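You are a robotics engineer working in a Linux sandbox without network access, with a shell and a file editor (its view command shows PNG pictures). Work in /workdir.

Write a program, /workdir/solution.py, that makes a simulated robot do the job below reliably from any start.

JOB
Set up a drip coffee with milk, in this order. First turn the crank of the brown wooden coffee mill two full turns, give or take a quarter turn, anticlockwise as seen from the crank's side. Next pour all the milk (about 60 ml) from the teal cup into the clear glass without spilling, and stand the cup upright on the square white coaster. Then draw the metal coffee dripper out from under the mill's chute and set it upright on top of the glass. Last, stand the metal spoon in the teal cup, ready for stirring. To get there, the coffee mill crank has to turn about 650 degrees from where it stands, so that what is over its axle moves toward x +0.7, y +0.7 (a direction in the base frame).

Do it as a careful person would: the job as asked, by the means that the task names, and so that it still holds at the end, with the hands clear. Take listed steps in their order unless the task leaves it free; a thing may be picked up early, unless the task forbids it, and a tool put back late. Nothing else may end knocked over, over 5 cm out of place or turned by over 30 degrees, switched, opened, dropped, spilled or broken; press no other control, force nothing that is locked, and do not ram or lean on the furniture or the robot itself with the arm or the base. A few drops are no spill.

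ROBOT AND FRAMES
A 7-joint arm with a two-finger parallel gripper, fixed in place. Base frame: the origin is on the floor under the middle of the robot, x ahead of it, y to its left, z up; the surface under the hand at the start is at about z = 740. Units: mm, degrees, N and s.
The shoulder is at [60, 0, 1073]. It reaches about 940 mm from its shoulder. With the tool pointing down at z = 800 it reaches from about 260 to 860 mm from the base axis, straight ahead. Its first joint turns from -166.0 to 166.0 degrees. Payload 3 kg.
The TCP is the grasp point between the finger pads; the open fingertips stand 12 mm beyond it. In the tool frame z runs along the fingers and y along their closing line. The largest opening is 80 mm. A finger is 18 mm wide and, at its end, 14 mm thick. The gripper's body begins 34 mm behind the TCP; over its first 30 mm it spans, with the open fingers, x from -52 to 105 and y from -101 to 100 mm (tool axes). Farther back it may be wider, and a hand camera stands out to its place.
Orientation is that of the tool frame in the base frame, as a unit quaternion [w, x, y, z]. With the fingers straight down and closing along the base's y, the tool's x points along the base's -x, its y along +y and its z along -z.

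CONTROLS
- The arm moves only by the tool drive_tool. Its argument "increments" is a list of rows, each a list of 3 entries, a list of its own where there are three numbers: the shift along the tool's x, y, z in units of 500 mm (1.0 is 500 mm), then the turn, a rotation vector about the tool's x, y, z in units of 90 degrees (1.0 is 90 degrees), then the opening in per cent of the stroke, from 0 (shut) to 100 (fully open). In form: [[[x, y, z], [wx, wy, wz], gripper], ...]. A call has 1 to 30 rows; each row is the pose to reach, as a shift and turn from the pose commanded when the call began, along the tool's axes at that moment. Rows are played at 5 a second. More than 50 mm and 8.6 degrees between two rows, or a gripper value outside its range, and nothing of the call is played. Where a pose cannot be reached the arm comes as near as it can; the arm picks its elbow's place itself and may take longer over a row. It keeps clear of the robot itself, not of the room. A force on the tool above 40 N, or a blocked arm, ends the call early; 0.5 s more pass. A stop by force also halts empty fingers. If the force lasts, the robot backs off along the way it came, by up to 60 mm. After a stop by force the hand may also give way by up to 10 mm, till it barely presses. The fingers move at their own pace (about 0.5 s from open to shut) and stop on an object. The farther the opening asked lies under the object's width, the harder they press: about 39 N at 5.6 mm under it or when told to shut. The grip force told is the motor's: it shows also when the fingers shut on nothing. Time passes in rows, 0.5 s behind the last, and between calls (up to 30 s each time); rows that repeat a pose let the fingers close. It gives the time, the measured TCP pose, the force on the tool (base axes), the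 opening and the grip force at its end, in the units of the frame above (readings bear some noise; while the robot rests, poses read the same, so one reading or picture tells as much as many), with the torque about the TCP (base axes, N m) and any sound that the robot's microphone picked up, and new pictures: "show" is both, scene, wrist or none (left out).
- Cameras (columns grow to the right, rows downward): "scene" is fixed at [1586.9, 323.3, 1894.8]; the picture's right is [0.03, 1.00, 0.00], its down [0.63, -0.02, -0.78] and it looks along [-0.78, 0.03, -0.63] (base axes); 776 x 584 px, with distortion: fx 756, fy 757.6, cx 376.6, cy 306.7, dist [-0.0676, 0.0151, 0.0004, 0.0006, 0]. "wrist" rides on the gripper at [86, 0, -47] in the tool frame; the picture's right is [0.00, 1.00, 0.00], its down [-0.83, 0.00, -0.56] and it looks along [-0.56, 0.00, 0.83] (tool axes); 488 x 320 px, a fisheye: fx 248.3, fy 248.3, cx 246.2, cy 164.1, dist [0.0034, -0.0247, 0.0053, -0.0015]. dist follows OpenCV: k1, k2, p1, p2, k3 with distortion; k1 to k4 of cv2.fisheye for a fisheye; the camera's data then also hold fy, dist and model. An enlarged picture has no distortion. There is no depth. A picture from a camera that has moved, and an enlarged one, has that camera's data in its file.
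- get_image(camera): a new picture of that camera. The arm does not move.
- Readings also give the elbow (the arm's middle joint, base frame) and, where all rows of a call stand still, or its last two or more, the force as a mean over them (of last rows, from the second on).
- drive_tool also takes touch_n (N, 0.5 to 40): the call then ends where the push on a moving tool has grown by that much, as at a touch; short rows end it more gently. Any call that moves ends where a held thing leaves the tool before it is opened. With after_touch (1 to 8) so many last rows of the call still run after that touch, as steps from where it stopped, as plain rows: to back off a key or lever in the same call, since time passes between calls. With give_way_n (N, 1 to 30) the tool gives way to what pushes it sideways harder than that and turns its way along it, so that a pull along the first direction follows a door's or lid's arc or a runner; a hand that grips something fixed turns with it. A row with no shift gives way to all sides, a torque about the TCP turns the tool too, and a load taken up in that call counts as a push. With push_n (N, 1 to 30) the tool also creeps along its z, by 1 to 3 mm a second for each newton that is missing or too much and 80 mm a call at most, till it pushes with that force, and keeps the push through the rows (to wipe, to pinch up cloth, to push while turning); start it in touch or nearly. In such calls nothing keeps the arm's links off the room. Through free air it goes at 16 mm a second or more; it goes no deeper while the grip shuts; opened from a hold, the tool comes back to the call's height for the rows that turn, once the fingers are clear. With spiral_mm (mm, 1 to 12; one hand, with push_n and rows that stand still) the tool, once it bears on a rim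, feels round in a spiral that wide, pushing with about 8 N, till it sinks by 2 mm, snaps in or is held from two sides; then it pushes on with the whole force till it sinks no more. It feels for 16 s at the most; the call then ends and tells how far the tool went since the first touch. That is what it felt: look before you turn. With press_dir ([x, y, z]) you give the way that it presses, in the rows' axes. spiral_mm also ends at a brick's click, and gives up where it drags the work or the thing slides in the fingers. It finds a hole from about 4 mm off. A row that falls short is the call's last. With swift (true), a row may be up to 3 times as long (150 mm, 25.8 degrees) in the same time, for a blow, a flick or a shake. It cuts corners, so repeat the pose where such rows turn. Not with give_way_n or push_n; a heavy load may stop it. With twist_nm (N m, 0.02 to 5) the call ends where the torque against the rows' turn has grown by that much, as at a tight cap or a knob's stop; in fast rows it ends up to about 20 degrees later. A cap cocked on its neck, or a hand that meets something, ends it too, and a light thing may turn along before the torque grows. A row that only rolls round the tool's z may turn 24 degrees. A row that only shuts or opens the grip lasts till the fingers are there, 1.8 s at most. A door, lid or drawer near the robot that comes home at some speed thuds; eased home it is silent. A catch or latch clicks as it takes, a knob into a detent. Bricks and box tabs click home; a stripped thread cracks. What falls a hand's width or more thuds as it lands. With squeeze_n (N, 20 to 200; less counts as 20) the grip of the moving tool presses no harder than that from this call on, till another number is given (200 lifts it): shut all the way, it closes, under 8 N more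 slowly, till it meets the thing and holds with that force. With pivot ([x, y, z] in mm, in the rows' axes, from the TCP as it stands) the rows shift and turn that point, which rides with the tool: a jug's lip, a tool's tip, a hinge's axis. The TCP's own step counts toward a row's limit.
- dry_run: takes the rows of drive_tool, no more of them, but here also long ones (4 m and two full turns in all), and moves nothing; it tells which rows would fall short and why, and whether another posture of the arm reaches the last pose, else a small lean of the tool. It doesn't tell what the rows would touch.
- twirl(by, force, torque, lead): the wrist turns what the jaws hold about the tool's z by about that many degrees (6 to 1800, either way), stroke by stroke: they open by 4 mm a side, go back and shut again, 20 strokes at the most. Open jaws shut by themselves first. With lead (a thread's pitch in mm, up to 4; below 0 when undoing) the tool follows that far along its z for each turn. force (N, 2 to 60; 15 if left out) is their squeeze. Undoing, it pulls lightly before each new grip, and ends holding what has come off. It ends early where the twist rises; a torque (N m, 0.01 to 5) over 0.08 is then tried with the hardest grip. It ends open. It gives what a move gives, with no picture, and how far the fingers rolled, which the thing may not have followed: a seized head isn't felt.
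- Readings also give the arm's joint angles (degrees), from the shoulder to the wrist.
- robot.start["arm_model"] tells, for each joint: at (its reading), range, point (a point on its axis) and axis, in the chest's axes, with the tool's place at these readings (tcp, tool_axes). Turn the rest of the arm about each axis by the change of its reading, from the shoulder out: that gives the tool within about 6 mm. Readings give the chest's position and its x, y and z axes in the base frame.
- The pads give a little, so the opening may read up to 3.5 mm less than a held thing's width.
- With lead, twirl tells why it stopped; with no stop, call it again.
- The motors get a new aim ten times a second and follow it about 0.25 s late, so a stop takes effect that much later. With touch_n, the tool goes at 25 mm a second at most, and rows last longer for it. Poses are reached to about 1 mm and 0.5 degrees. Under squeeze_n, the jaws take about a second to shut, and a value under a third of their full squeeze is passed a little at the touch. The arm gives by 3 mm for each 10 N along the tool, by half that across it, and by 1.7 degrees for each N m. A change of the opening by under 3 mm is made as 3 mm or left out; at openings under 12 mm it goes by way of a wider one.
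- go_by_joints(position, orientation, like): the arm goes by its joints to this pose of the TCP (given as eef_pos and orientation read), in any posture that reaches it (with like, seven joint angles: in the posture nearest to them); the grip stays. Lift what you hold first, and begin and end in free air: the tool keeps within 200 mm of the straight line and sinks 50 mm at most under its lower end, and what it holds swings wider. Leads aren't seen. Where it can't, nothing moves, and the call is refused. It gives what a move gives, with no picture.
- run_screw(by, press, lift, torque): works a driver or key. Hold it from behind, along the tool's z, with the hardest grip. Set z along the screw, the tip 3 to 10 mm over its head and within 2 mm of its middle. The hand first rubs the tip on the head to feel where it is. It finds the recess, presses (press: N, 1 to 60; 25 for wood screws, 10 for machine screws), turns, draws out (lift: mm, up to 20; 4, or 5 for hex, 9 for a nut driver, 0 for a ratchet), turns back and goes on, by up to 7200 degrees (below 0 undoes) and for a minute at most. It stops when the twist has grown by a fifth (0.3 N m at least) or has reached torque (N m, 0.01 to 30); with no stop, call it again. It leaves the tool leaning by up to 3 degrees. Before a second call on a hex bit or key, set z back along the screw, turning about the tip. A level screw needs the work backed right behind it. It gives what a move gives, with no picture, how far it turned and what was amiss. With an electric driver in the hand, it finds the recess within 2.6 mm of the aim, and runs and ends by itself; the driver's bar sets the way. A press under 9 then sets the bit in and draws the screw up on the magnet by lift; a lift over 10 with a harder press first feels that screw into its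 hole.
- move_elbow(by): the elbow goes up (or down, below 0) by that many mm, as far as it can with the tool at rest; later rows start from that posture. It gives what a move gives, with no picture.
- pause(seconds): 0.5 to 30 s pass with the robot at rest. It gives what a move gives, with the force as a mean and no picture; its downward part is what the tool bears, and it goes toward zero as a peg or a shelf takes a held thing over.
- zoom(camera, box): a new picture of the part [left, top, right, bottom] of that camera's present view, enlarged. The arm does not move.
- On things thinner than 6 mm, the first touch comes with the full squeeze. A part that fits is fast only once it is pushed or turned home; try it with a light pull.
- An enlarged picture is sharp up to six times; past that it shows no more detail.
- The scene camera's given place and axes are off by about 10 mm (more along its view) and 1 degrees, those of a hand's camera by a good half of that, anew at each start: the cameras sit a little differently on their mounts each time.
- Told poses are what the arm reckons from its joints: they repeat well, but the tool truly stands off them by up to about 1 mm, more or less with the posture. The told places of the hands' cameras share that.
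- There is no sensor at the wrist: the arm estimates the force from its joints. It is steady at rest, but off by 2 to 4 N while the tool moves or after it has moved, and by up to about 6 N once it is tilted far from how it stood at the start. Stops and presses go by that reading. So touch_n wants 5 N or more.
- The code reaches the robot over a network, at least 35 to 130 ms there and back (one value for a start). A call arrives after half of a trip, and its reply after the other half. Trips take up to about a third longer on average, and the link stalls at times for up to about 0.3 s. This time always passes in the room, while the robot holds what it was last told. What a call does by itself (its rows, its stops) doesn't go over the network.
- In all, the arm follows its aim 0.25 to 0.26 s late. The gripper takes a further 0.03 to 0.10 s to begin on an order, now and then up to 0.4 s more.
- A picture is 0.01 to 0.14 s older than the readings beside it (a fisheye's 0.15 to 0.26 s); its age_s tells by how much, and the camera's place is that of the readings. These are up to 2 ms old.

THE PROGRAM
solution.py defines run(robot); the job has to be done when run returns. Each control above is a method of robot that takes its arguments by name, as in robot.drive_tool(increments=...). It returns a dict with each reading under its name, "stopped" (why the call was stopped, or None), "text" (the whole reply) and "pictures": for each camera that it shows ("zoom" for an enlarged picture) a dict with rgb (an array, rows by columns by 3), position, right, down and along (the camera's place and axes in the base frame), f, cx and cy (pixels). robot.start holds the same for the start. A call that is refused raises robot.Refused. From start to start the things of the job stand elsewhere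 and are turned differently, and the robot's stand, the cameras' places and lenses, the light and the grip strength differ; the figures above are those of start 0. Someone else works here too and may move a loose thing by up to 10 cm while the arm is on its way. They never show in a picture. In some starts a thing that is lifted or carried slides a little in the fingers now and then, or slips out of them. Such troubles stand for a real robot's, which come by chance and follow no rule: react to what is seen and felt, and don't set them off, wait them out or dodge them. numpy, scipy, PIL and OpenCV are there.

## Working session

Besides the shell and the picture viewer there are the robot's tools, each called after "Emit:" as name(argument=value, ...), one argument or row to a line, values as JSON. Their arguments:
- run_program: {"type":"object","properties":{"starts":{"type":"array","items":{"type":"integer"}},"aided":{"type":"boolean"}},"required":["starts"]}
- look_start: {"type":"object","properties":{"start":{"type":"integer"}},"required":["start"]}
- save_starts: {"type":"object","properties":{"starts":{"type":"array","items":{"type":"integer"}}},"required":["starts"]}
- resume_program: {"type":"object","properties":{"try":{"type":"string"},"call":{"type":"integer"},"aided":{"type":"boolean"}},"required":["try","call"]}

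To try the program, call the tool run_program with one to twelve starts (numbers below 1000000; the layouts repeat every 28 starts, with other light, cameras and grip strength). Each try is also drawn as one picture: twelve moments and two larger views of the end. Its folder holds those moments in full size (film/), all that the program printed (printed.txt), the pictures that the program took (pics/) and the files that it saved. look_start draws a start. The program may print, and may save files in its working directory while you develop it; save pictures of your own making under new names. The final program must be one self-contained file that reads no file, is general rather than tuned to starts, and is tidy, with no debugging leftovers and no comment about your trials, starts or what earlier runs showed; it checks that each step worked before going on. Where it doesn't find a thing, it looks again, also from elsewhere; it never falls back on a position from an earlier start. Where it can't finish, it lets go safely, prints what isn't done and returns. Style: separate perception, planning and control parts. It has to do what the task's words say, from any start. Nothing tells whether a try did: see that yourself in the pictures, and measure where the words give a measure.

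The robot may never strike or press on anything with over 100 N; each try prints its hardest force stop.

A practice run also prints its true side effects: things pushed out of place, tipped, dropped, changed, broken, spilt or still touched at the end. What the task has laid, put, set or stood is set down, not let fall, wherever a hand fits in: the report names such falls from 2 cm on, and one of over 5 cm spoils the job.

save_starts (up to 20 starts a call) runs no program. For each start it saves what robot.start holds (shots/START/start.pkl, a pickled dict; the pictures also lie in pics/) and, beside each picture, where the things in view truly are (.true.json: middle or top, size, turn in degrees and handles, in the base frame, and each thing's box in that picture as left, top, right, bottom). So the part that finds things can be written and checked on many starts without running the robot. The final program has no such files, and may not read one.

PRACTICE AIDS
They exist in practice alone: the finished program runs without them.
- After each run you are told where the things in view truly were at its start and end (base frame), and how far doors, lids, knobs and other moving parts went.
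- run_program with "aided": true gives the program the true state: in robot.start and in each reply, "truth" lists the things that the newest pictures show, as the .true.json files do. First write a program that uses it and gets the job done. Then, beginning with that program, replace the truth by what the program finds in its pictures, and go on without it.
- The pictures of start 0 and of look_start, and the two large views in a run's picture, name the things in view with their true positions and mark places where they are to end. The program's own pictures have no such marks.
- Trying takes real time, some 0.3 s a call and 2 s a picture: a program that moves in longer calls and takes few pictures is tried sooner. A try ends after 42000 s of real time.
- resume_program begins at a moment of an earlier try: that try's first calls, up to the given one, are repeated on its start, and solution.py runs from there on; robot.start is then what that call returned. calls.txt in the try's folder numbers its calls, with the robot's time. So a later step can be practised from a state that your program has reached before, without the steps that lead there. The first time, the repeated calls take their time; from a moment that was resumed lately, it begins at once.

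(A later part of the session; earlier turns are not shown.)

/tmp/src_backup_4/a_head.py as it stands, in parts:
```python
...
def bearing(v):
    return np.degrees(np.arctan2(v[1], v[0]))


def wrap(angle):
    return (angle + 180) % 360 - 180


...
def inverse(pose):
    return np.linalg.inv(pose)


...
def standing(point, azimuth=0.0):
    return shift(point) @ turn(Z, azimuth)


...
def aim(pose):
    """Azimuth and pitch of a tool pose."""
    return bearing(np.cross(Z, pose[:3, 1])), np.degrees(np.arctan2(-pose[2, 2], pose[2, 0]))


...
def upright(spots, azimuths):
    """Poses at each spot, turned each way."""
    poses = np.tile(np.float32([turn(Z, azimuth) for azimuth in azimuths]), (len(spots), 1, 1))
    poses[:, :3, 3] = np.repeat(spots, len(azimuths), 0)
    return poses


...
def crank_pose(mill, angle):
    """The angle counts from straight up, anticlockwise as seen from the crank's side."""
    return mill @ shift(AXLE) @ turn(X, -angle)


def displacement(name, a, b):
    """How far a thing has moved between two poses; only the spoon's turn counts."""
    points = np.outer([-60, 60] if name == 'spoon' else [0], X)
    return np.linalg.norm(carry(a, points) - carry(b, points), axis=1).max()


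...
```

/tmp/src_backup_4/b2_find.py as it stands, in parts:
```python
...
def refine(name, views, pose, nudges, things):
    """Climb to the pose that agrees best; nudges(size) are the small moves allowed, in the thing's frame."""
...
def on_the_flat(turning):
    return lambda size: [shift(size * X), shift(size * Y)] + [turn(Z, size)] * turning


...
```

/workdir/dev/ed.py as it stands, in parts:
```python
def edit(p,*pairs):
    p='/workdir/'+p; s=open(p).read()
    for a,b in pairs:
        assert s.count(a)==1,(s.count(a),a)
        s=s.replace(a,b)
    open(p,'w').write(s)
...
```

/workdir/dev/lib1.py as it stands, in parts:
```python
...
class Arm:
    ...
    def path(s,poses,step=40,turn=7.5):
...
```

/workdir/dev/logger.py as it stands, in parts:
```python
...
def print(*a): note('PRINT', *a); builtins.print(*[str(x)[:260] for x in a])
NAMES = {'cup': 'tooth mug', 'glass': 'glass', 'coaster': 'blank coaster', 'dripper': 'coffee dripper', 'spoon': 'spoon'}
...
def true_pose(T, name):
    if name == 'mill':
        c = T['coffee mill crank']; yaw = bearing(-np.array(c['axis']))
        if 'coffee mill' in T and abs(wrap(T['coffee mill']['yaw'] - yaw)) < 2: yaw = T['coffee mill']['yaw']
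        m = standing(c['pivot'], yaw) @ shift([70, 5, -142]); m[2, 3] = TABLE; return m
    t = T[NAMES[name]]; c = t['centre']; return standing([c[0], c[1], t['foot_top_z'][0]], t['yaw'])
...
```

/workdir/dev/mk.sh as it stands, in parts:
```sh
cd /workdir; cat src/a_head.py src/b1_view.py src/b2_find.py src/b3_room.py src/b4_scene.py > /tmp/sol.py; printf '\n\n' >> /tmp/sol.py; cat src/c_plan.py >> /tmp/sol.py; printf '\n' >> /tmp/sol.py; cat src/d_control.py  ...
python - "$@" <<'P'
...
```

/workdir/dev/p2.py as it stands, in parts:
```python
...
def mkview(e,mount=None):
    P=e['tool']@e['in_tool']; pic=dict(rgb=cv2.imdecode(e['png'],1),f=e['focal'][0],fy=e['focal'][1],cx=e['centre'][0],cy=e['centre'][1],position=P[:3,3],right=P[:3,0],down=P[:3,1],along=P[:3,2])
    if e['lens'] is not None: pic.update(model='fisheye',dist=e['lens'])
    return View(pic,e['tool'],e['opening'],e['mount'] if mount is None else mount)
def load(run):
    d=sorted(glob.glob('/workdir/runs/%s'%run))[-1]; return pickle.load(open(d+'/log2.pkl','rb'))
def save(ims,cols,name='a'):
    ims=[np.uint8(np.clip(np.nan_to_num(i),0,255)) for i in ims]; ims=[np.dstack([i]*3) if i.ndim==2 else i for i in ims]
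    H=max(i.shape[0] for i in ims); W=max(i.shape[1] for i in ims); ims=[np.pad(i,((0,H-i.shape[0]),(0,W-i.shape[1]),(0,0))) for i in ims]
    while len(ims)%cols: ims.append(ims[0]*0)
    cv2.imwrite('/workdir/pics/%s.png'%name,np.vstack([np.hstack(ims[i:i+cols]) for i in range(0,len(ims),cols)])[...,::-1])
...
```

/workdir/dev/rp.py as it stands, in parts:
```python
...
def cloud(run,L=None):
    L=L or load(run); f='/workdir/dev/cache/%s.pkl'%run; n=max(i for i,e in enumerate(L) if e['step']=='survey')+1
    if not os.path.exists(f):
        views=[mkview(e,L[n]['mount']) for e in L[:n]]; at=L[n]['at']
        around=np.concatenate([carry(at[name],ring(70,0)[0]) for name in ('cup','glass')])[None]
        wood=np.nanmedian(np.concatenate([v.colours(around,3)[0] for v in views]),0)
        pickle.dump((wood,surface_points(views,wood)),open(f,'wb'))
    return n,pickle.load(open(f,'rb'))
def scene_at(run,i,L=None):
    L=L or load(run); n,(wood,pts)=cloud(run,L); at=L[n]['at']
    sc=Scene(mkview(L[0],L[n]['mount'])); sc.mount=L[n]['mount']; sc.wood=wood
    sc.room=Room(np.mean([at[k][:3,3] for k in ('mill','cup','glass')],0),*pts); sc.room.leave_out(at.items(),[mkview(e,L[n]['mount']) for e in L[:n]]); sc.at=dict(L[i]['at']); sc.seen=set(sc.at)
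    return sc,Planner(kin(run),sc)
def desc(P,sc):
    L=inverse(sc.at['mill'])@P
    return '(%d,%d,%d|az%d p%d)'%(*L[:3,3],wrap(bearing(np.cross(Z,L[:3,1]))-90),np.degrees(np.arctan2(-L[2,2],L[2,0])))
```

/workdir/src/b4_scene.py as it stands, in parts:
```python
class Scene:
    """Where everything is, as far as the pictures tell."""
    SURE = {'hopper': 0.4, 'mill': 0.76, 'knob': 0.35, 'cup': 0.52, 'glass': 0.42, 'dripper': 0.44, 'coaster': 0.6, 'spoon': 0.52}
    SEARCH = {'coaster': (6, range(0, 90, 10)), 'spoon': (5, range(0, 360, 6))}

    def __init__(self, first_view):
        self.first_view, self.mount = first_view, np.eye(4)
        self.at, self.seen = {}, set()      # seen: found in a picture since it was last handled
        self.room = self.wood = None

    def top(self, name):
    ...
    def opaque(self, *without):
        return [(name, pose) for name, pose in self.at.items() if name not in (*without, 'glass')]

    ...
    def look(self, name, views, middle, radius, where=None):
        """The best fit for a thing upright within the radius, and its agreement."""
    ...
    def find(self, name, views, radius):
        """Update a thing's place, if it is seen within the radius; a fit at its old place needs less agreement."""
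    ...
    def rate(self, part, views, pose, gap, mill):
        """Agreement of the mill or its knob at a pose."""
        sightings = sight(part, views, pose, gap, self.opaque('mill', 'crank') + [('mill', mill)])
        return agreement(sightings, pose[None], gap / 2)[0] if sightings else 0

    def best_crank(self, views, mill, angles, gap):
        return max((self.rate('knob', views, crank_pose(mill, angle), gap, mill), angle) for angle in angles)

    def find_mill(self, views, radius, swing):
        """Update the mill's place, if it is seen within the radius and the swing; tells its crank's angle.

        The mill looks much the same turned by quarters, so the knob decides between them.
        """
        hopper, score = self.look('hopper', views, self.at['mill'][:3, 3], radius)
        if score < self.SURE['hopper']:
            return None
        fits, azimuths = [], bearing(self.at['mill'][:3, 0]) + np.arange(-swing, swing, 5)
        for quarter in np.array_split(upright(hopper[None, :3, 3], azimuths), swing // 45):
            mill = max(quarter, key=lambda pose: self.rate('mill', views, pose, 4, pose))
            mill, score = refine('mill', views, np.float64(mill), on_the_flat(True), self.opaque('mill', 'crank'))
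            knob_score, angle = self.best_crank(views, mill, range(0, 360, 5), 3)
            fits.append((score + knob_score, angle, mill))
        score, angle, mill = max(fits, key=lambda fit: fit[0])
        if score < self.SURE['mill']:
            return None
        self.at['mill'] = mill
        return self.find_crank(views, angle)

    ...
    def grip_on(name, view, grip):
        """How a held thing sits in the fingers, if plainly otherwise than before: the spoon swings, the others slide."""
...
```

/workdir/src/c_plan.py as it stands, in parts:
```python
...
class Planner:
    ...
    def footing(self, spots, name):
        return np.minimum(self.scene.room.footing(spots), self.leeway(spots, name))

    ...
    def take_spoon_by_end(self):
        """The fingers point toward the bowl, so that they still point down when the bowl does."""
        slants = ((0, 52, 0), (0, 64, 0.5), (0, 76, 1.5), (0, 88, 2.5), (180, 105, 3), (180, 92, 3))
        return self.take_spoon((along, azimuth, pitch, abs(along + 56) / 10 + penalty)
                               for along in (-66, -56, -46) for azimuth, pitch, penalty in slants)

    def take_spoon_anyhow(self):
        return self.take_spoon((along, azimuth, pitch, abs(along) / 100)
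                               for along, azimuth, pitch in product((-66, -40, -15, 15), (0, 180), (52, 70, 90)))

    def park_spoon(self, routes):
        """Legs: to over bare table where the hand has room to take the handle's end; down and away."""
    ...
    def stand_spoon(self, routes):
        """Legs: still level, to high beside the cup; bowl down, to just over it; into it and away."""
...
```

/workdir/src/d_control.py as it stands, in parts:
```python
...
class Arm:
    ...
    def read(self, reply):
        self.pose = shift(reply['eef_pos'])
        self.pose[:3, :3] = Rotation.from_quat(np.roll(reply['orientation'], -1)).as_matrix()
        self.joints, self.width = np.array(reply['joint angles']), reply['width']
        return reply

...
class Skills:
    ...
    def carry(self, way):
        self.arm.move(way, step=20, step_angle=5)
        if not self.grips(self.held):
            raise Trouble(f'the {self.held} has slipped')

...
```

```bash
cd /workdir && cat > dev/t42.py <<'E'
exec(open('/workdir/dev/rp.py').read())
run='023_start27'; L=load(run)
idx=[i for i,e in enumerate(L) if e['step']=='grind']; print(idx)
sc,pl=scene_at(run,idx[0],L); views=[mkview(L[i]) for i in idx[:4]]
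hopper,score=sc.look('hopper',views,sc.at['mill'][:3,3],110); print('hopper',score,hopper[:3,3]-sc.at['mill'][:3,3])
G=true_pose(L[idx[0]]['truth'],'mill')
m,s=refine('mill',views,G,on_the_flat(True),sc.opaque('mill','crank')); print('mill',s,(m-G)[:3,3],sc.best_crank(views,m,range(0,360,5),3),sc.best_crank(views,m,range(50,90),1.5))
for v in views: print(sc.best_crank([v],m,range(50,90),1.5),sc.rate('mill',[v],m,1.5,m))
E
python dev/t42.py; python dev/p2.py 023_start27 4 11 12 13 14 15 16 17 18
```

```text
[11, 12, 13, 14, 15, 16, 17, 18, 19, 20, 21, 22, 23, 24, 25, 26, 27]
hopper 0.6880722396944198 [-1.25  1.    0.  ]
mill 0.3809661818485634 [1.06 1.41 0.  ] (np.float64(0.4417120682991157), 45) (np.float64(0.43088299768012867), 70)
(np.float64(0.33358856201171877), 65) 0.2812596787797644
(np.float64(0.5099237037427498), 69) 0.40470515259908973
(np.float64(0.6142349821148496), 66) 0.3681330981555286
(np.float64(0.19205785520149), 72) 0.4273743490570957
92
```

View /workdir/pics/a.png

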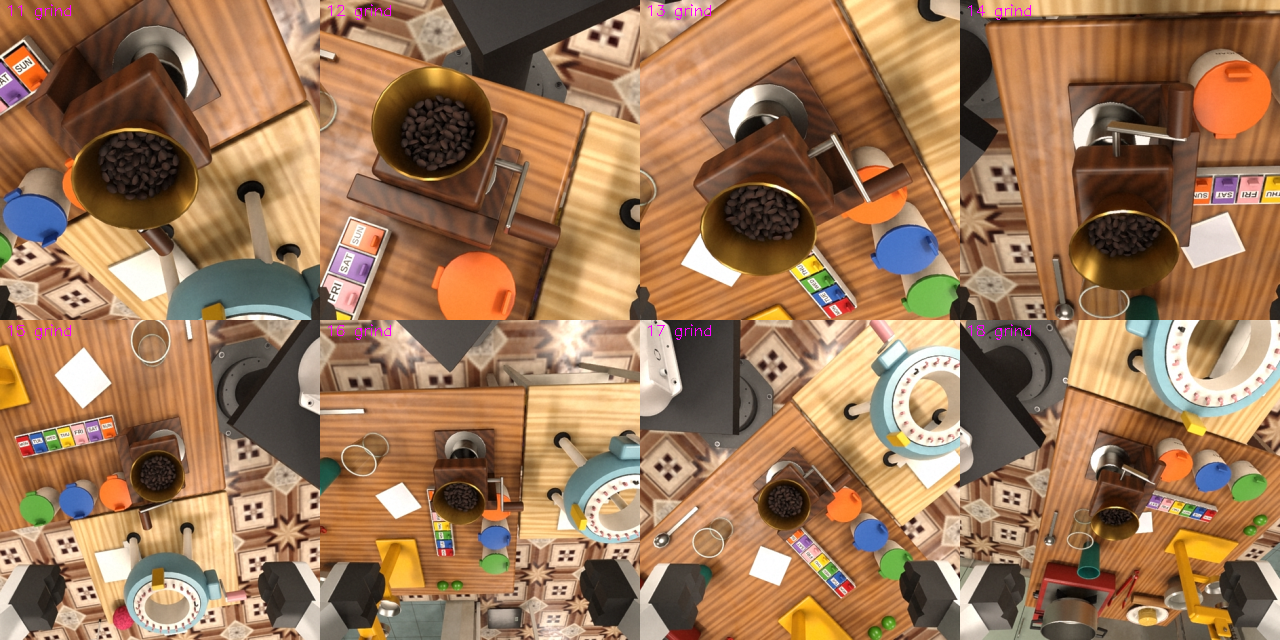

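```bash
cd /workdir && cat > dev/t30.py <<'E'
exec(open('/workdir/dev/rp.py').read())
runs=[os.path.basename(r) for r in sorted(glob.glob('/workdir/runs/0*')) if os.path.exists(r+'/log2.pkl') and r.split('/')[-1]>='022']
A=np.arange(-180,180,2.)
for run in runs:
    L=load(run); idx=[i for i,e in enumerate(L) if e['step']=='grind']
    groups=[];cur=[]
    for i in idx:
        if L[i]['call']-L[i-1]['call']>3 or L[i]['lens'] is None or True:
            if L[i]['opening']>60 or not cur and L[i]['tool'][2,3]>1040 or cur:
                cur.append(i)
                if len(cur)==4: groups.append(cur);cur=[]
    for g in groups:
        j=min(g[-1]+1,len(L)-1); sc=Scene(None); sc.at=dict(L[j]['at']); mill=sc.at['mill']; t=L[g[-1]]['truth']['coffee mill crank']['now']
        views=[mkview(L[i],L[j]['mount']) for i in g]
        S={gap:np.array([sc.rate('knob',views,crank_pose(mill,t+a),gap,mill) for a in A]) for gap in (1.5,3)}; S['sum']=(S[1.5]+S[3])/2
        print(run,g,'t %.0f'%t,' | '.join('%s: %+.0f %.2f false %.2f@%+.0f'%(k,A[s.argmax()],s[abs(A)<7].max(),s[abs(A)>14].max(),A[abs(A)>14][s[abs(A)>14].argmax()]) for k,s in S.items()),flush=True)
E
OMP_NUM_THREADS=1 python dev/t30.py
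```

```text
023_start1 [11, 12, 13, 14] t 70 1.5: +0 0.41 false 0.34@-24 | 3: +0 0.42 false 0.42@-24 | sum: +0 0.42 false 0.38@-24
023_start1 [16, 17, 18, 19] t 754 1.5: -14 0.21 false 0.22@-16 | 3: -14 0.27 false 0.27@-16 | sum: -14 0.24 false 0.25@-16
023_start1 [20, 21, 22, 23] t 754 1.5: -2 0.36 false 0.28@-20 | 3: -2 0.39 false 0.36@-18 | sum: -2 0.37 false 0.32@-18
023_start19 [11, 12, 13, 14] t 70 1.5: -2 0.53 false 0.40@-16 | 3: +0 0.56 false 0.49@-20 | sum: +0 0.54 false 0.44@-16
023_start19 [16, 17, 18, 19] t 754 1.5: +0 0.50 false 0.25@-18 | 3: +0 0.52 false 0.31@-18 | sum: +0 0.51 false 0.28@-18
023_start24 [11, 12, 13, 14] t 70 1.5: -2 0.48 false 0.31@-20 | 3: +0 0.57 false 0.43@-20 | sum: -2 0.52 false 0.37@-20
023_start24 [16, 17, 18, 19] t 751 1.5: +0 0.39 false 0.23@-18 | 3: +0 0.49 false 0.27@-18 | sum: +0 0.44 false 0.25@-18
023_start26 [11, 12, 13, 14] t 70 1.5: -2 0.53 false 0.40@-16 | 3: -2 0.57 false 0.49@-16 | sum: -2 0.55 false 0.45@-16
023_start26 [16, 17, 18, 19] t 755 1.5: +0 0.47 false 0.25@-18 | 3: +0 0.55 false 0.32@-16 | sum: +0 0.51 false 0.28@-18
023_start27 [11, 12, 13, 14] t 70 1.5: +0 0.43 false 0.31@-24 | 3: -24 0.42 false 0.44@-24 | sum: +0 0.43 false 0.38@-24
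023_start27 [15, 16, 17, 18] t 70 1.5: -4 0.43 false 0.27@-18 | 3: -10 0.51 false 0.45@-16 | sum: -6 0.47 false 0.36@-16
023_start27 [20, 21, 22, 23] t 750 1.5: +44 0.10 false 0.19@+44 | 3: -12 0.17 false 0.25@+42 | sum: +44 0.13 false 0.22@+44
023_start27 [24, 25, 26, 27] t 750 1.5: +0 0.36 false 0.27@-18 | 3: +0 0.37 false 0.32@-16 | sum: +0 0.36 false 0.29@-16
023_start4 [11, 12, 13, 14] t 70 1.5: +2 0.49 false 0.29@-20 | 3: +0 0.50 false 0.43@-24 | sum: +0 0.50 false 0.36@-22
023_start4 [16, 17, 18, 19] t 755 1.5: +0 0.46 false 0.20@-18 | 3: +0 0.46 false 0.26@-16 | sum: +0 0.46 false 0.23@-18
023_start48 [11, 12, 13, 14] t 70 1.5: +0 0.48 false 0.37@-16 | 3: +2 0.51 false 0.47@-20 | sum: +0 0.50 false 0.41@-16
023_start48 [16, 17, 18, 19] t 755 1.5: +0 0.47 false 0.23@-18 | 3: +0 0.46 false 0.34@-18 | sum: +0 0.47 false 0.29@-18
023_start50 [11, 12, 13, 14] t 70 1.5: +0 0.50 false 0.37@-16 | 3: +0 0.56 false 0.48@-16 | sum: +0 0.53 false 0.42@-16
023_start50 [16, 17, 18, 19] t 754 1.5: +0 0.49 false 0.27@-18 | 3: +0 0.49 false 0.35@-18 | sum: +0 0.49 false 0.31@-18
```

```bash
cd /workdir && cat > dev/t42.py <<'E'
exec(open('/workdir/dev/rp.py').read())
for run,g in (('023_start27',[20,21,22,23]),('023_start1',[16,17,18,19]),('023_start1',[20,21,22,23]),('023_start27',[24,25,26,27]),('023_start24',[16,17,18,19])):
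    L=load(run); sc,pl=scene_at(run,g[0],L); views=[mkview(L[i]) for i in g]; G=true_pose(L[g[-1]]['truth'],'mill')
    hopper,score=sc.look('hopper',views,sc.at['mill'][:3,3],110); print(run,'hopper',score,hopper[:3,3]-G[:3,3])
    az=bearing(sc.at['mill'][:3,0])+np.arange(-45,45,5); Q=upright(hopper[None,:3,3],az)
    m=max(Q,key=lambda p: sc.rate('mill',views,p,4,p)); print('  coarse az',wrap(bearing(m[:3,0])-bearing(G[:3,0])))
    for m0 in (np.float64(m),G):
        m,s=refine('mill',views,m0,on_the_flat(True),sc.opaque('mill','crank')); print('  mill %.2f'%s,(m-G)[:3,3],'%.1f'%wrap(bearing(m[:3,0])-bearing(G[:3,0])),np.round(sc.best_crank(views,m,range(0,360,5),3),2),np.round(sc.best_crank(views,m,range(0,90),1.5),2))
    print('  ',[np.round(sc.best_crank([v],m,range(20,50),1.5),2) for v in views],[round(sc.rate('mill',[v],m,1.5,m),2) for v in views])
E
python dev/t42.py; python dev/p2.py 023_start27 4 20 21 22 23; cp pics/a.png pics/b.png;  python dev/p2.py 023_start1 4 16 17 18 19; python -c "
import cv2,numpy as np
cv2.imwrite('pics/a.png',np.vstack([cv2.imread('pics/b.png'),cv2.imread('pics/a.png')]))"
```

```text
023_start27 hopper 0.6774465993869524 [0.41 1.51 0.  ]
  coarse az 1.5
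  mill 0.37 [0.93 1.31 0.  ] -0.3 [ 0.34 30.  ] [ 0.4 29. ]
  mill 0.37 [1.11 1.38 0.  ] 0.0 [ 0.34 30.  ] [ 0.4 29. ]
   [array([ 0.51, 29.  ]), array([ 0.55, 29.  ]), array([ 0.58, 32.  ]), array([ 0.1, 49. ])] [np.float64(0.24), np.float64(0.41), np.float64(0.35), np.float64(0.44)]
023_start1 hopper 0.7109501961550099 [1.14 1.14 0.  ]
  coarse az 0.75
  mill 0.37 [1.12 0.43 0.  ] -0.5 [ 0.33 35.  ] [ 0.38 33.  ]
  mill 0.37 [1.05 0.34 0.  ] -0.5 [ 0.33 35.  ] [ 0.38 33.  ]
   [array([ 0.46, 34.  ]), array([ 0.55, 33.  ]), array([ 0.56, 35.  ]), array([ 0.02, 20.  ])] [np.float64(0.24), np.float64(0.4), np.float64(0.33), np.float64(0.45)]
023_start1 hopper 0.6864977292487958 [1.89 2.89 0.  ]
  coarse az 0.75
  mill 0.40 [-0.87 -1.12  0.  ] -1.2 [ 0.36 15.  ] [ 0.34 32.  ]
  mill 0.40 [-0.74 -1.04  0.  ] -1.2 [ 0.37 30.  ] [ 0.35 32.  ]
   [array([ 0.56, 31.  ]), array([ 0.42, 31.  ]), array([ 0.3, 34. ]), array([ 0.17, 35.  ])] [np.float64(0.37), np.float64(0.33), np.float64(0.46), np.float64(0.4)]
023_start27 hopper 0.6997280939956384 [-1.59  2.26  0.  ]
  coarse az 1.5
  mill 0.40 [ 2.2  -0.03  0.  ] -0.0 [ 0.36 30.  ] [ 0.35 29.  ]
  mill 0.41 [2.3 0.1 0. ] 0.0 [ 0.36 30.  ] [ 0.36 29.  ]
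   [array([ 0.58, 28.  ]), array([ 0.43, 30.  ]), array([ 0.35, 30.  ]), array([ 0.12, 32.  ])] [np.float64(0.42), np.float64(0.27), np.float64(0.48), np.float64(0.42)]
023_start24 hopper 0.6498884423378787 [-0.25 -0.05  0.  ]
  coarse az 1.2500038146972656
  mill 0.35 [ 0.98 -0.27  0.  ] -0.3 [ 0.49 30.  ] [ 0.4 30. ]
  mill 0.35 [ 1.05 -0.37  0.  ] -0.2 [ 0.49 30.  ] [ 0.4 30. ]
   [array([ 0.46, 29.  ]), array([ 0.57, 29.  ]), array([ 0.57, 35.  ]), array([ 0.26, 34.  ])] [np.float64(0.2), np.float64(0.45), np.float64(0.3), np.float64(0.38)]
92
90
```

View /workdir/pics/a.png

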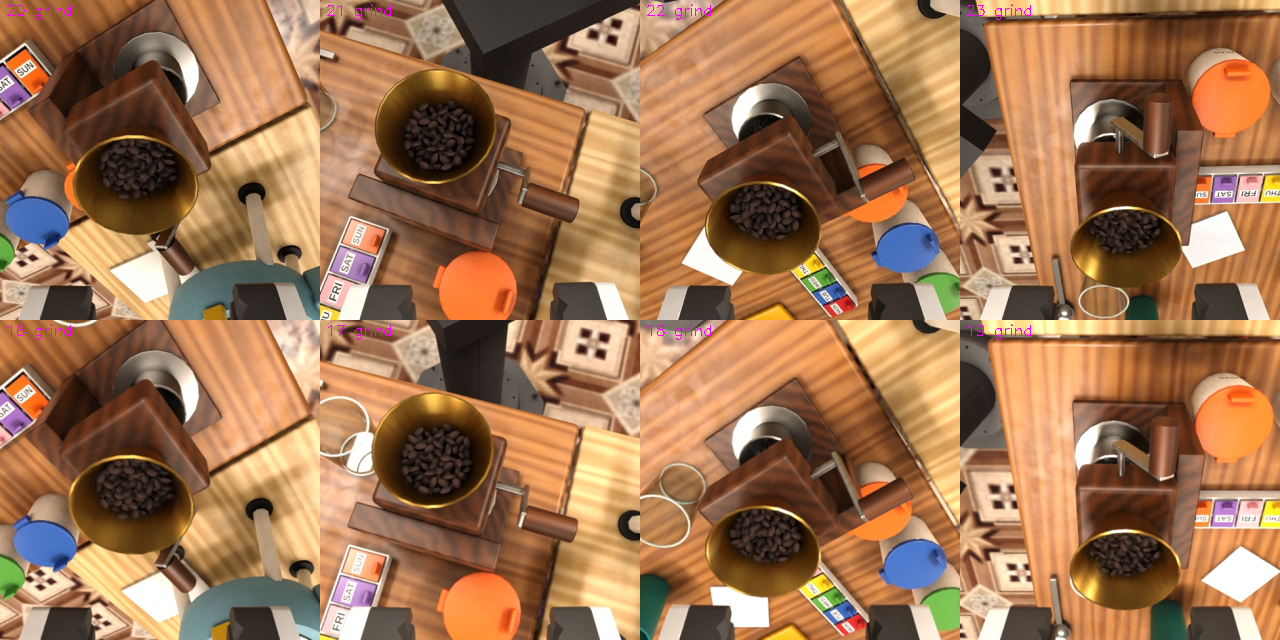

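```bash
cd /workdir && python - <<'E'
exec(open('dev/ed.py').read())
edit('src/b4_scene.py',("""            knob_score, angle = self.best_crank(views, mill, range(0, 360, 5), 3)
""","""            about = self.best_crank(views, mill, range(0, 360, 6), 3)[1]
            knob_score, angle = self.best_crank(views, mill, range(about - 39, about + 40, 3), 1.5)
"""),("'mill': 0.76, 'knob': 0.35","'mill': 0.66, 'knob': 0.3"))
E
cat > dev/t43.py <<'E'
exec(open('/workdir/dev/rp.py').read())
_bc=Scene.best_crank
def bc(self,views,mill,angles,gap):
    r=_bc(self,views,mill,angles,gap)
    if isinstance(angles,range) and gap==1.5: print('%.2f+%.2f'%(self.rate('mill',views,mill,1.5,mill),r[0]),end=' ')
    return r
Scene.best_crank=bc
for run in sys.argv[1:]:
    L=load(run); n=cloud(run,L)[0]; sc,pl=scene_at(run,n,L); print(run,end=' ')
    sc.at={k:sc.at[k] for k in('mill','cup','glass')}; sc.at['mill']=standing(sc.at['mill'][:3,3],0)
    t=time.time(); print(sc.find_mill([mkview(e,L[n]['mount']) for e in L[:n]],20,180),'%.0fs'%(time.time()-t),end=' | ')
    idx=[i for i,e in enumerate(L) if e['step']=='grind']
    for g in (idx[:4],idx[-4:]):
        sc.at=dict(L[g[0]]['at']); print(sc.find_mill([mkview(L[i]) for i in g],110,45),'true %.0f'%wrap(L[g[-1]]['truth']['coffee mill crank']['now']),end=' | ')
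    print(flush=True)
E
(OMP_NUM_THREADS=1 python dev/t43.py 023_start1 023_start19 023_start24 023_start26 > /tmp/a.txt 2>&1 &); OMP_NUM_THREADS=1 python dev/t43.py 023_start27 023_start4 023_start48 023_start50; sleep 5; cat /tmp/a.txt; cat dev/t36.py
```

```text
023_start27 0.27+0.05 0.44+0.56 0.24+0.07 0.34+0.06 70 6s | 0.38+0.43 70 true 70 | 0.41+0.35 29 true 30 | 
023_start4 0.39+0.50 0.27+0.08 0.29+0.10 0.25+0.09 70 6s | 0.35+0.49 71 true 70 | 0.35+0.45 35 true 35 | 
023_start48 0.24+0.03 0.37+0.54 0.22+0.06 0.26+0.07 70 6s | 0.40+0.49 69 true 70 | 0.39+0.44 35 true 35 | 
023_start50 0.27+0.03 0.36+0.44 0.24+0.10 0.27+0.10 70 6s | 0.38+0.50 70 true 70 | 0.38+0.47 35 true 34 | 
023_start1 0.40+0.56 0.24+0.03 0.31+0.08 0.24+0.04 69 6s | 0.37+0.41 69 true 70 | 0.40+0.33 32 true 34 | 
023_start19 0.24+0.04 0.34+0.41 0.24+0.05 0.29+0.11 72 7s | 0.31+0.54 69 true 70 | 0.32+0.50 34 true 34 | 
023_start24 0.23+0.06 0.33+0.57 0.19+0.06 0.23+0.07 69 6s | 0.34+0.47 68 true 70 | 0.34+0.40 30 true 31 | 
023_start26 0.28+0.07 0.40+0.62 0.23+0.07 0.28+0.08 71 6s | 0.38+0.53 68 true 70 | 0.37+0.47 35 true 35 | 
exec(open('/workdir/dev/t33.py').read().split('runs=')[0])
_ag=agreement
def agreement(s,p,b):
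    global AG; AG=_ag(s,p,b); return AG
runs=[os.path.basename(r) for r in sorted(glob.glob('/workdir/runs/0*')) if os.path.exists(r+'/log2.pkl') and not r.split('/')[-1].startswith(('017','018','019','020'))]
out={}
for run in runs:
    L=load(run)
    for i,e in enumerate(L):
        n=e['held']
        if not n or e['lens'] is None or NAMES[n] not in e['fresh'] or (run=='021_start1' and i>30): continue
        v=mkview(e); t=e['truth'][NAMES[n]]; g=Scene.grip_on(n,v,e['grip']); h={'cup':50,'dripper':30,'spoon':5}[n]
        off=lambda g:np.linalg.norm(np.array(t['centre'])-carry(v.tool@inverse(g),Z*h))
        if len(AG)==2: out.setdefault(n,[]).append('%.2f:%.0f>%.0f'%(AG[0]/AG[1],off(e['grip']),off(g)))
for n in out: print(n,*sorted(out[n]))
```

```bash
cd /workdir && sed -i "s/'mill': 0.66, 'knob': 0.3/'mill': 0.6, 'knob': 0.27/" src/b4_scene.py && cat > dev/t44.py <<'E'
exec(open('/workdir/dev/rp.py').read())
_ag=agreement
def agreement(s,p,b):
    global AG; AG=_ag(s,p,b); return AG
_s=search
def search(*a):
    global SR; SR=_s(*a); return SR
ims=[]
for run in [r for r in sorted(os.listdir('runs')) if r>='022']:
    L=load(run)
    for i,e in enumerate(L):
        n=e['held']
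        if not n or e['lens'] is None or NAMES[n] not in e['fresh']: continue
        t=e['truth'][NAMES[n]]; h={'cup':50,'dripper':30,'spoon':5}[n]; v=mkview(e)
        off=lambda g:(carry(g@inverse(v.tool),np.array(t['centre'],float))-Z*h).round()
        if not(n=='dripper' and aim(e['grip'])[1]<20) and np.linalg.norm(off(e['grip']))<5: continue
        g=Scene.grip_on(n,v,e['grip'])
        print(run,i,n,'p%.0f'%aim(e['grip'])[1],'short',e['grip'][0,3].round(),'w',e['opening'],'off',off(e['grip']),'->',off(g),'fit',off(inverse(SR[0])@v.tool),'%.2f'%SR[1],AG[:2] if len(AG)==2 else '','tilt',t['tilt'])
        if n=='dripper' and aim(e['grip'])[1]<20: ims.append(v.rgb)
save(ims[:6],3)
E
python dev/t44.py
```

```text
Traceback (most recent call last):
  File "/workdir/dev/t44.py", line 10, in <module>
    L=load(run)
  File "<string>", line 10, in load
FileNotFoundError: [Errno 2] No such file or directory: '/workdir/runs/022_start4/log2.pkl'
```

View /workdir/pics/a.png

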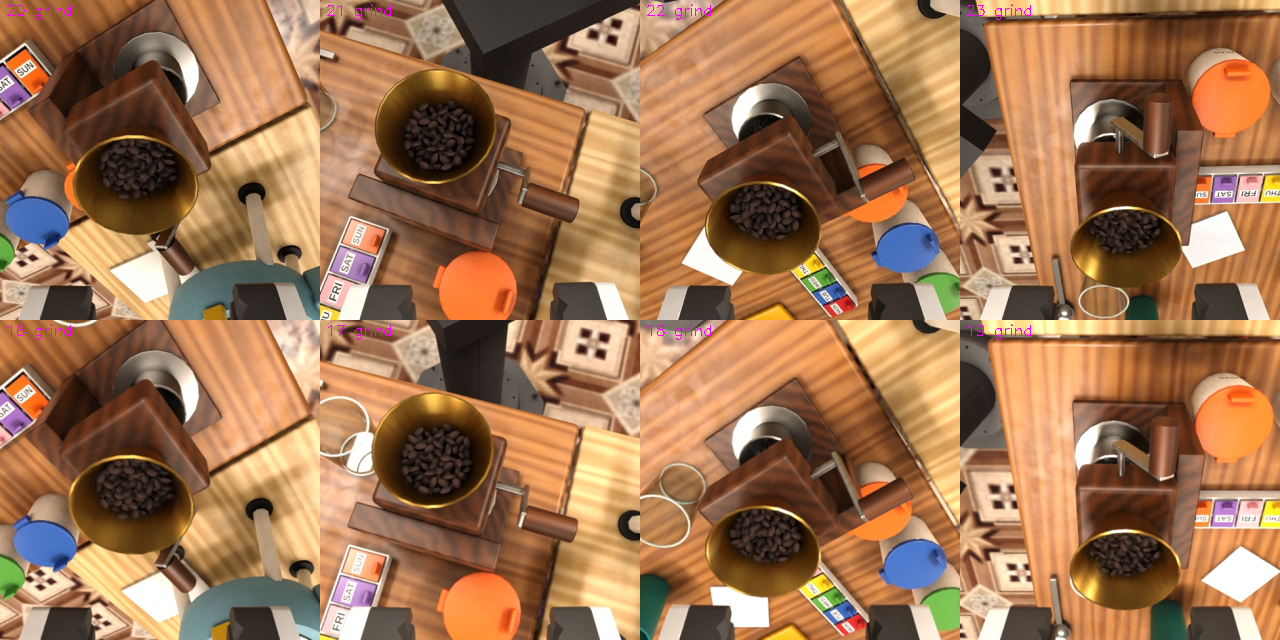

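```bash
cd /workdir && sed -i "s/r>='022'/r>='023'/" dev/t44.py && python dev/t44.py
```

```text
023_start1 32 cup p52 short -3.0 w 65.8 off [  5.  -0. -25.] -> [ 1. -1. -0.] fit [ 1. -1. -0.] 0.69 [0.42 0.75] tilt 0
023_start1 62 dripper p5 short -9.0 w 62.2 off [ 2.  1. -1.] -> [ 2.  1. -1.] fit [ 1.  1. -1.] 0.42 [0.27 0.32] tilt 0
023_start1 83 spoon p88 short -46.0 w 9.9 off [ 2. -0. -5.] -> [ 2. -0. -5.] fit [ 2.  1. -5.] 0.53 [0.43 0.48] tilt 4
023_start1 84 spoon p88 short -46.0 w 9.9 off [ 2. -0. -5.] -> [ 2. -0. -5.] fit [ 2.  1. -5.] 0.53 [0.43 0.48] tilt 4
023_start19 28 cup p66 short 0.0 w 65.8 off [  9.  -1. -25.] -> [ 0. -0. -0.] fit [ 0. -0. -0.] 0.78 [0.22 0.81] tilt 2
023_start19 58 dripper p5 short -9.0 w 62.5 off [ 4. -0.  0.] -> [ 4. -0.  0.] fit [6. 1. 7.] 0.24  tilt 0
023_start24 49 dripper p5 short -9.0 w 62.1 off [ 4. -1. -1.] -> [ 4. -1. -1.] fit [ 4. -0.  4.] 0.28  tilt 0
023_start26 49 dripper p5 short -9.0 w 64.9 off [ 3.  0. -0.] -> [ 3.  0. -0.] fit [19.  2. 15.] 0.21  tilt 0
023_start27 57 dripper p5 short -9.0 w 62.4 off [ 4. -1.  1.] -> [ 4. -1.  1.] fit [ 2. -0. -4.] 0.39 [0.22 0.31] tilt 1
023_start27 85 spoon p64 short -56.0 w 9.9 off [ 1. -1. -8.] -> [ 3.  1. -3.] fit [ 3.  1. -3.] 0.45 [0.34 0.47] tilt 7
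023_start27 87 spoon p59 short -56.0 w 9.9 off [ 5.  1. -7.] -> [ 5.  1. -7.] fit [-1.  5. 43.] 0.15  tilt 82
023_start4 49 dripper p5 short -9.0 w 61.9 off [7. 2. 1.] -> [7. 2. 1.] fit [ 3.  3. -3.] 0.32  tilt 1
023_start4 56 dripper p52 short -3.0 w 61.2 off [ 4.  1. 10.] -> [ 5.  1. -4.] fit [ 5.  1. -4.] 0.36 [0.25 0.31] tilt 8
023_start48 49 dripper p5 short -9.0 w 62.4 off [ 4. -1. -0.] -> [ 4. -1. -0.] fit [1. 0. 4.] 0.40 [0.22 0.32] tilt 0
023_start50 33 cup p52 short -3.0 w 65.2 off [ 9. -1.  0.] -> [ 3. -1.  0.] fit [ 3. -1.  0.] 0.81 [0.07 0.82] tilt 2
023_start50 49 dripper p5 short -9.0 w 62.4 off [ 3. -1.  0.] -> [ 3. -1.  0.] fit [-1. -4. 24.] 0.14  tilt 0
023_start50 56 dripper p66 short 0.0 w 64.3 off [ 5. -2.  5.] -> [ 1. -2. -5.] fit [ 1. -2. -5.] 0.39 [0.06 0.4 ] tilt 5
023_start50 63 dripper p66 short 0.0 w 64.3 off [ 5. -1.  5.] -> [-0.  1. -8.] fit [-0.  1. -8.] 0.48 [0.06 0.5 ] tilt 5
023_start50 70 dripper p66 short 0.0 w 64.3 off [ 5. -2.  6.] -> [ 2. -3. -2.] fit [ 2. -3. -2.] 0.39 [0.09 0.38] tilt 5
023_start50 77 dripper p66 short 0.0 w 61.6 off [ 6. -1.  5.] -> [10. -2.  8.] fit [10. -2.  8.] 0.36 [0.05 0.31] tilt 6
023_start50 78 dripper p66 short 4.0 w 61.6 off [10. -3.  7.] -> [10. -3.  7.] fit [ 6. -2. -1.] 0.33  tilt 6
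023_start50 79 dripper p66 short 4.0 w 61.6 off [10. -3.  7.] -> [10. -3.  7.] fit [ 6. -3. -1.] 0.34  tilt 6
023_start50 80 dripper p66 short 4.0 w 61.6 off [10. -4.  7.] -> [10. -4.  7.] fit [ 3. -3. -2.] 0.34  tilt 6
023_start50 81 dripper p66 short 4.0 w 61.6 off [10. -4.  7.] -> [10. -4.  7.] fit [ 4. -3. -1.] 0.34  tilt 6
```

```bash
cd /workdir && cat > dev/t45.py <<'E'
exec(open('/workdir/dev/rp.py').read())
run='023_start50'; L=load(run)
sc,pl=scene_at(run,115,L)
for i in (115,116,121,122,128,134,139):
    sc.at=dict(L[i]['at']); b=sc.at['spoon']; ok=sc.find('spoon',[mkview(L[i])],110); print(i,ok,'%.1f'%displacement('spoon',b,sc.at['spoon']))
for i in (115,95,108):
    sc.at=dict(L[i]['at']); print(i,desc(sc.at['spoon'],sc),sc.room.footing(carry(sc.at['spoon'],np.outer([-66,-56,-46,-40,-15,15,60],X))))
    for tag,f in (('end',lambda: pl.stand_spoon(pl.take_spoon_by_end())),('park',lambda: pl.park_spoon(pl.take_spoon_anyhow()))):
        R=f()
        for r in R[:2]: print('  ',tag,'%.1f'%r.cost,'along',r.grip[0,3].round(),np.round(aim(r.grip)),[desc(l[-1]@inverse(r.grip),sc).split('|')[0] for l in r.legs])
E
python dev/t45.py
```

```text
115 True 1.4
116 True 0.8
121 True 2.5
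122 True 0.4
128 True 0.8
134 True 0.7
139 True 2.5
115 (56,-142,0|az124 p-90) [ 0.    0.    0.    0.    8.49 25.46 50.91]
   end 45.3 along -56.0 [ 0. 52.] ['(56,-142,25', '(270,116,234', '(263,191,202', '(295,192,138']
   end 45.4 along -56.0 [ 0. 52.] ['(56,-142,25', '(234,132,234', '(266,200,202', '(293,185,138']
   park 14.4 along -15.0 [ 0. 52.] ['(56,-142,25', '(-32,-126,22', '(-63,-130,54']
95 (311,-108,0|az90 p-90) [46.86 50.91 46.86 46.86 46.86 46.86 46.86]
   park 19.1 along 15.0 [180.  70.] ['(311,-108,25', '(116,-94,22', '(131,-87,61']
108 (101,-109,0|az115 p-90) [21.63 25.46 30.   30.   42.43 55.32 76.37]
   end 4.7 along -56.0 [ 0. 52.] ['(65,-127,25', '(270,117,234', '(264,192,202', '(295,193,138']
   end 4.8 along -56.0 [ 0. 52.] ['(65,-127,25', '(234,133,234', '(266,201,202', '(294,186,138']
   park 11.2 along -66.0 [ 0. 52.] ['(101,-109,25', '(295,-87,22', '(267,-101,54']
   park 12.7 along -66.0 [ 0. 52.] ['(101,-109,25', '(117,-56,22', '(105,-84,54']
```

```bash
cd /workdir && cat dev/mk.sh && sh dev/mk.sh && wc solution.py && awk 'length>120{print FILENAME":"FNR": "length}' src/*.py && cat > dev/lint.py <<'E'
import ast,re,collections
s=open('/workdir/solution.py').read(); t=ast.parse(s)
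words=collections.Counter(re.findall(r'[A-Za-z_]\w*',s))
for n in ast.walk(t):
    if isinstance(n,(ast.FunctionDef,ast.ClassDef)) and words[n.name]<2: print('unused def',n.name)
    if isinstance(n,(ast.Import,ast.ImportFrom)):
        for a in n.names:
            if words[(a.asname or a.name).split('.')[-1]]<2: print('unused import',a.name)
    if isinstance(n,ast.FunctionDef):
        st={x.id for x in ast.walk(n) if isinstance(x,ast.Name) and isinstance(x.ctx,ast.Store)}|{a.arg for a in n.args.args}
        ld={x.id for x in ast.walk(n) if isinstance(x,ast.Name) and isinstance(x.ctx,ast.Load)}
        for v in st-ld-{'_','self'}: print('unused local',n.name,v)
for n in t.body:
    if isinstance(n,ast.Assign):
        for x in ast.walk(n.targets[0]):
            if isinstance(x,ast.Name) and words[x.id]<2: print('unused const',x.id)
E
python dev/lint.py; awk 'length>120' solution.py
```

```text
cd /workdir; cat src/a_head.py src/b1_view.py src/b2_find.py src/b3_room.py src/b4_scene.py > /tmp/sol.py; printf '\n\n' >> /tmp/sol.py; cat src/c_plan.py >> /tmp/sol.py; printf '\n' >> /tmp/sol.py; cat src/d_control.py >> /tmp/sol.py
python - "$@" <<'P'
import re,sys,ast
s=open('/tmp/sol.py').read()
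s=re.sub(r'\n+(\n(?:def |class |# =====[^\n]*\n# [A-Z]))',r'\n\n\1',s)
s=re.sub(r'\n{4,}','\n\n\n',s)
if 'dev' in sys.argv: s+=open('/workdir/dev/logger.py').read()
ast.parse(s); open('/workdir/solution.py','w').write(s); print(s.count('\n'),'lines')
P
1719 lines
 1719 10461 90268 solution.py
src/b1_view.py:60: 126
src/b2_find.py:58: 126
src/b2_find.py:68: 122
src/b4_scene.py:4: 129
src/b4_scene.py:137: 121
src/c_plan.py:77: 122
src/c_plan.py:153: 125
src/c_plan.py:207: 124
src/c_plan.py:247: 129
src/c_plan.py:259: 132
src/c_plan.py:332: 122
src/c_plan.py:378: 125
src/c_plan.py:430: 123
src/c_plan.py:439: 125
src/c_plan.py:479: 130
src/c_plan.py:480: 127
src/c_plan.py:494: 127
src/c_plan.py:496: 122
src/d_control.py:22: 124
src/d_control.py:152: 125
src/d_control.py:233: 121
src/d_control.py:320: 129
src/d_control.py:322: 130
src/d_control.py:323: 128
src/d_control.py:333: 125
src/d_control.py:337: 123
unused def run
            self.blurred[sigma] = np.where(self.open[..., None], cv2.GaussianBlur(self.logs, None, sigma), np.float32(np.nan))
        parts = [edge(rod([-74, 0, 9], [24, 0, 9], 4.8, 1e3 * Z, 9), GREY, 4), edge((np.tile([-80, 0, 9], (3, 1)), -X), GREY),
        end = far + 9.5 * heading(np.linspace(-40, 40, 4))[:, :2] @ [np.sign(eye[0] - far[0]) * np.cross(aside, X), aside]
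    SURE = {'hopper': 0.4, 'mill': 0.6, 'knob': 0.27, 'cup': 0.52, 'glass': 0.42, 'dripper': 0.44, 'coaster': 0.6, 'spoon': 0.52}
        """How a held thing sits in the fingers, if plainly otherwise than before: the spoon swings, the others slide."""
            change = ease + slope @ np.linalg.solve(slope_t @ slope + 3e-4 * np.eye(6), error[..., None] - slope_t @ ease)
        grips, starts = (np.array(column)[:, None] for column in zip(*((route.grip, route.pose) for route, _, _ in options)))
        for swing, aside, back in {(side * swing, side * aside, back) for swing, aside, back in asides for side in (-1, 1)}:
        folded = [[azimuth, -15, 0, 120, 0, 70, np.clip(joints[6], -120, 60)] for azimuth, joints in zip(azimuths, (start, end))]
            pose = tool_pose(target - distance * sights[i], azimuths[i] + 180, 180 - slopes[i] - CAMERA_TILT) @ shift(-CAMERA_PLACE)
            goals = [(self.facing(route, spot + OVER * Z, aim(route.pose)[0] + swing), np.linalg.norm(spot - under) / 150)
        routes = [Route(0, np.eye(4), poses[0], joints, [], None, poses[0]) for joints in self.kinematics.postures(poses[0])]
                yield [out, self.facing(route, spots[i] + OVER * Z, aim(route.pose)[0] + swing) @ route.grip], penalties[i]
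        return tool_pose([along, 0, 2 + 12 * np.sin(np.radians(pitch)) + 9 * abs(np.cos(np.radians(pitch)))], azimuth, pitch)
        routes = self.extend(routes[:10], lambda route: self.transfers(route, goals, (0, 185)), WIDTH['spoon'], 'spoon', keep=150)
        return self.foresee(self.leave(routes, 'spoon', keep=150), 'spoon', lambda: self.stand_spoon(self.take_spoon_by_end()))
                goal = standing(mouth + OVER * Z, azimuth + swing) @ shift(4 * X) @ turn(Y, 77) @ shift([-BOWL.high[0], 0, -5])
        routes = self.extend(self.extend(routes, beside, WIDTH['spoon'], 'spoon', keep=40), over, WIDTH['spoon'], 'spoon')
            rows = [[(row[:3, 3] / 500).tolist(), (Rotation.from_matrix(row[:3, :3]).as_rotvec(degrees=True) / 90).tolist(),
                self.carry(self.planner.first(self.planner.lift(self.here(), self.held, 130), 'look from higher up').legs[0])
        route = route or self.planner.first(self.planner.put_aside(self.here(), self.held), f'put the {self.held} aside')
                azimuths, reach = [wrap(bearing(spot) - middle) + middle for spot in spots], np.linalg.norm(spots, axis=1).mean()
                overlook((low, reach - 80, swing, 72), (low, reach + 150, -swing, 58), ((low + high) / 2, reach + 200, swing, 56),
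                         (high, reach + 150, swing, 58), (high, reach - 80, -swing, 72), ((low + high) / 2, reach - 100, 0, 92))
        for radius, swing, sides in ((110, 45, ((40, 55), (0, 104), (-50, 62))), (250, 180, ((60, 70), (0, 60), (-60, 80)))):
                self.crank_angle = angle if self.crank_angle is None else self.crank_angle + wrap(angle - self.crank_angle)
```

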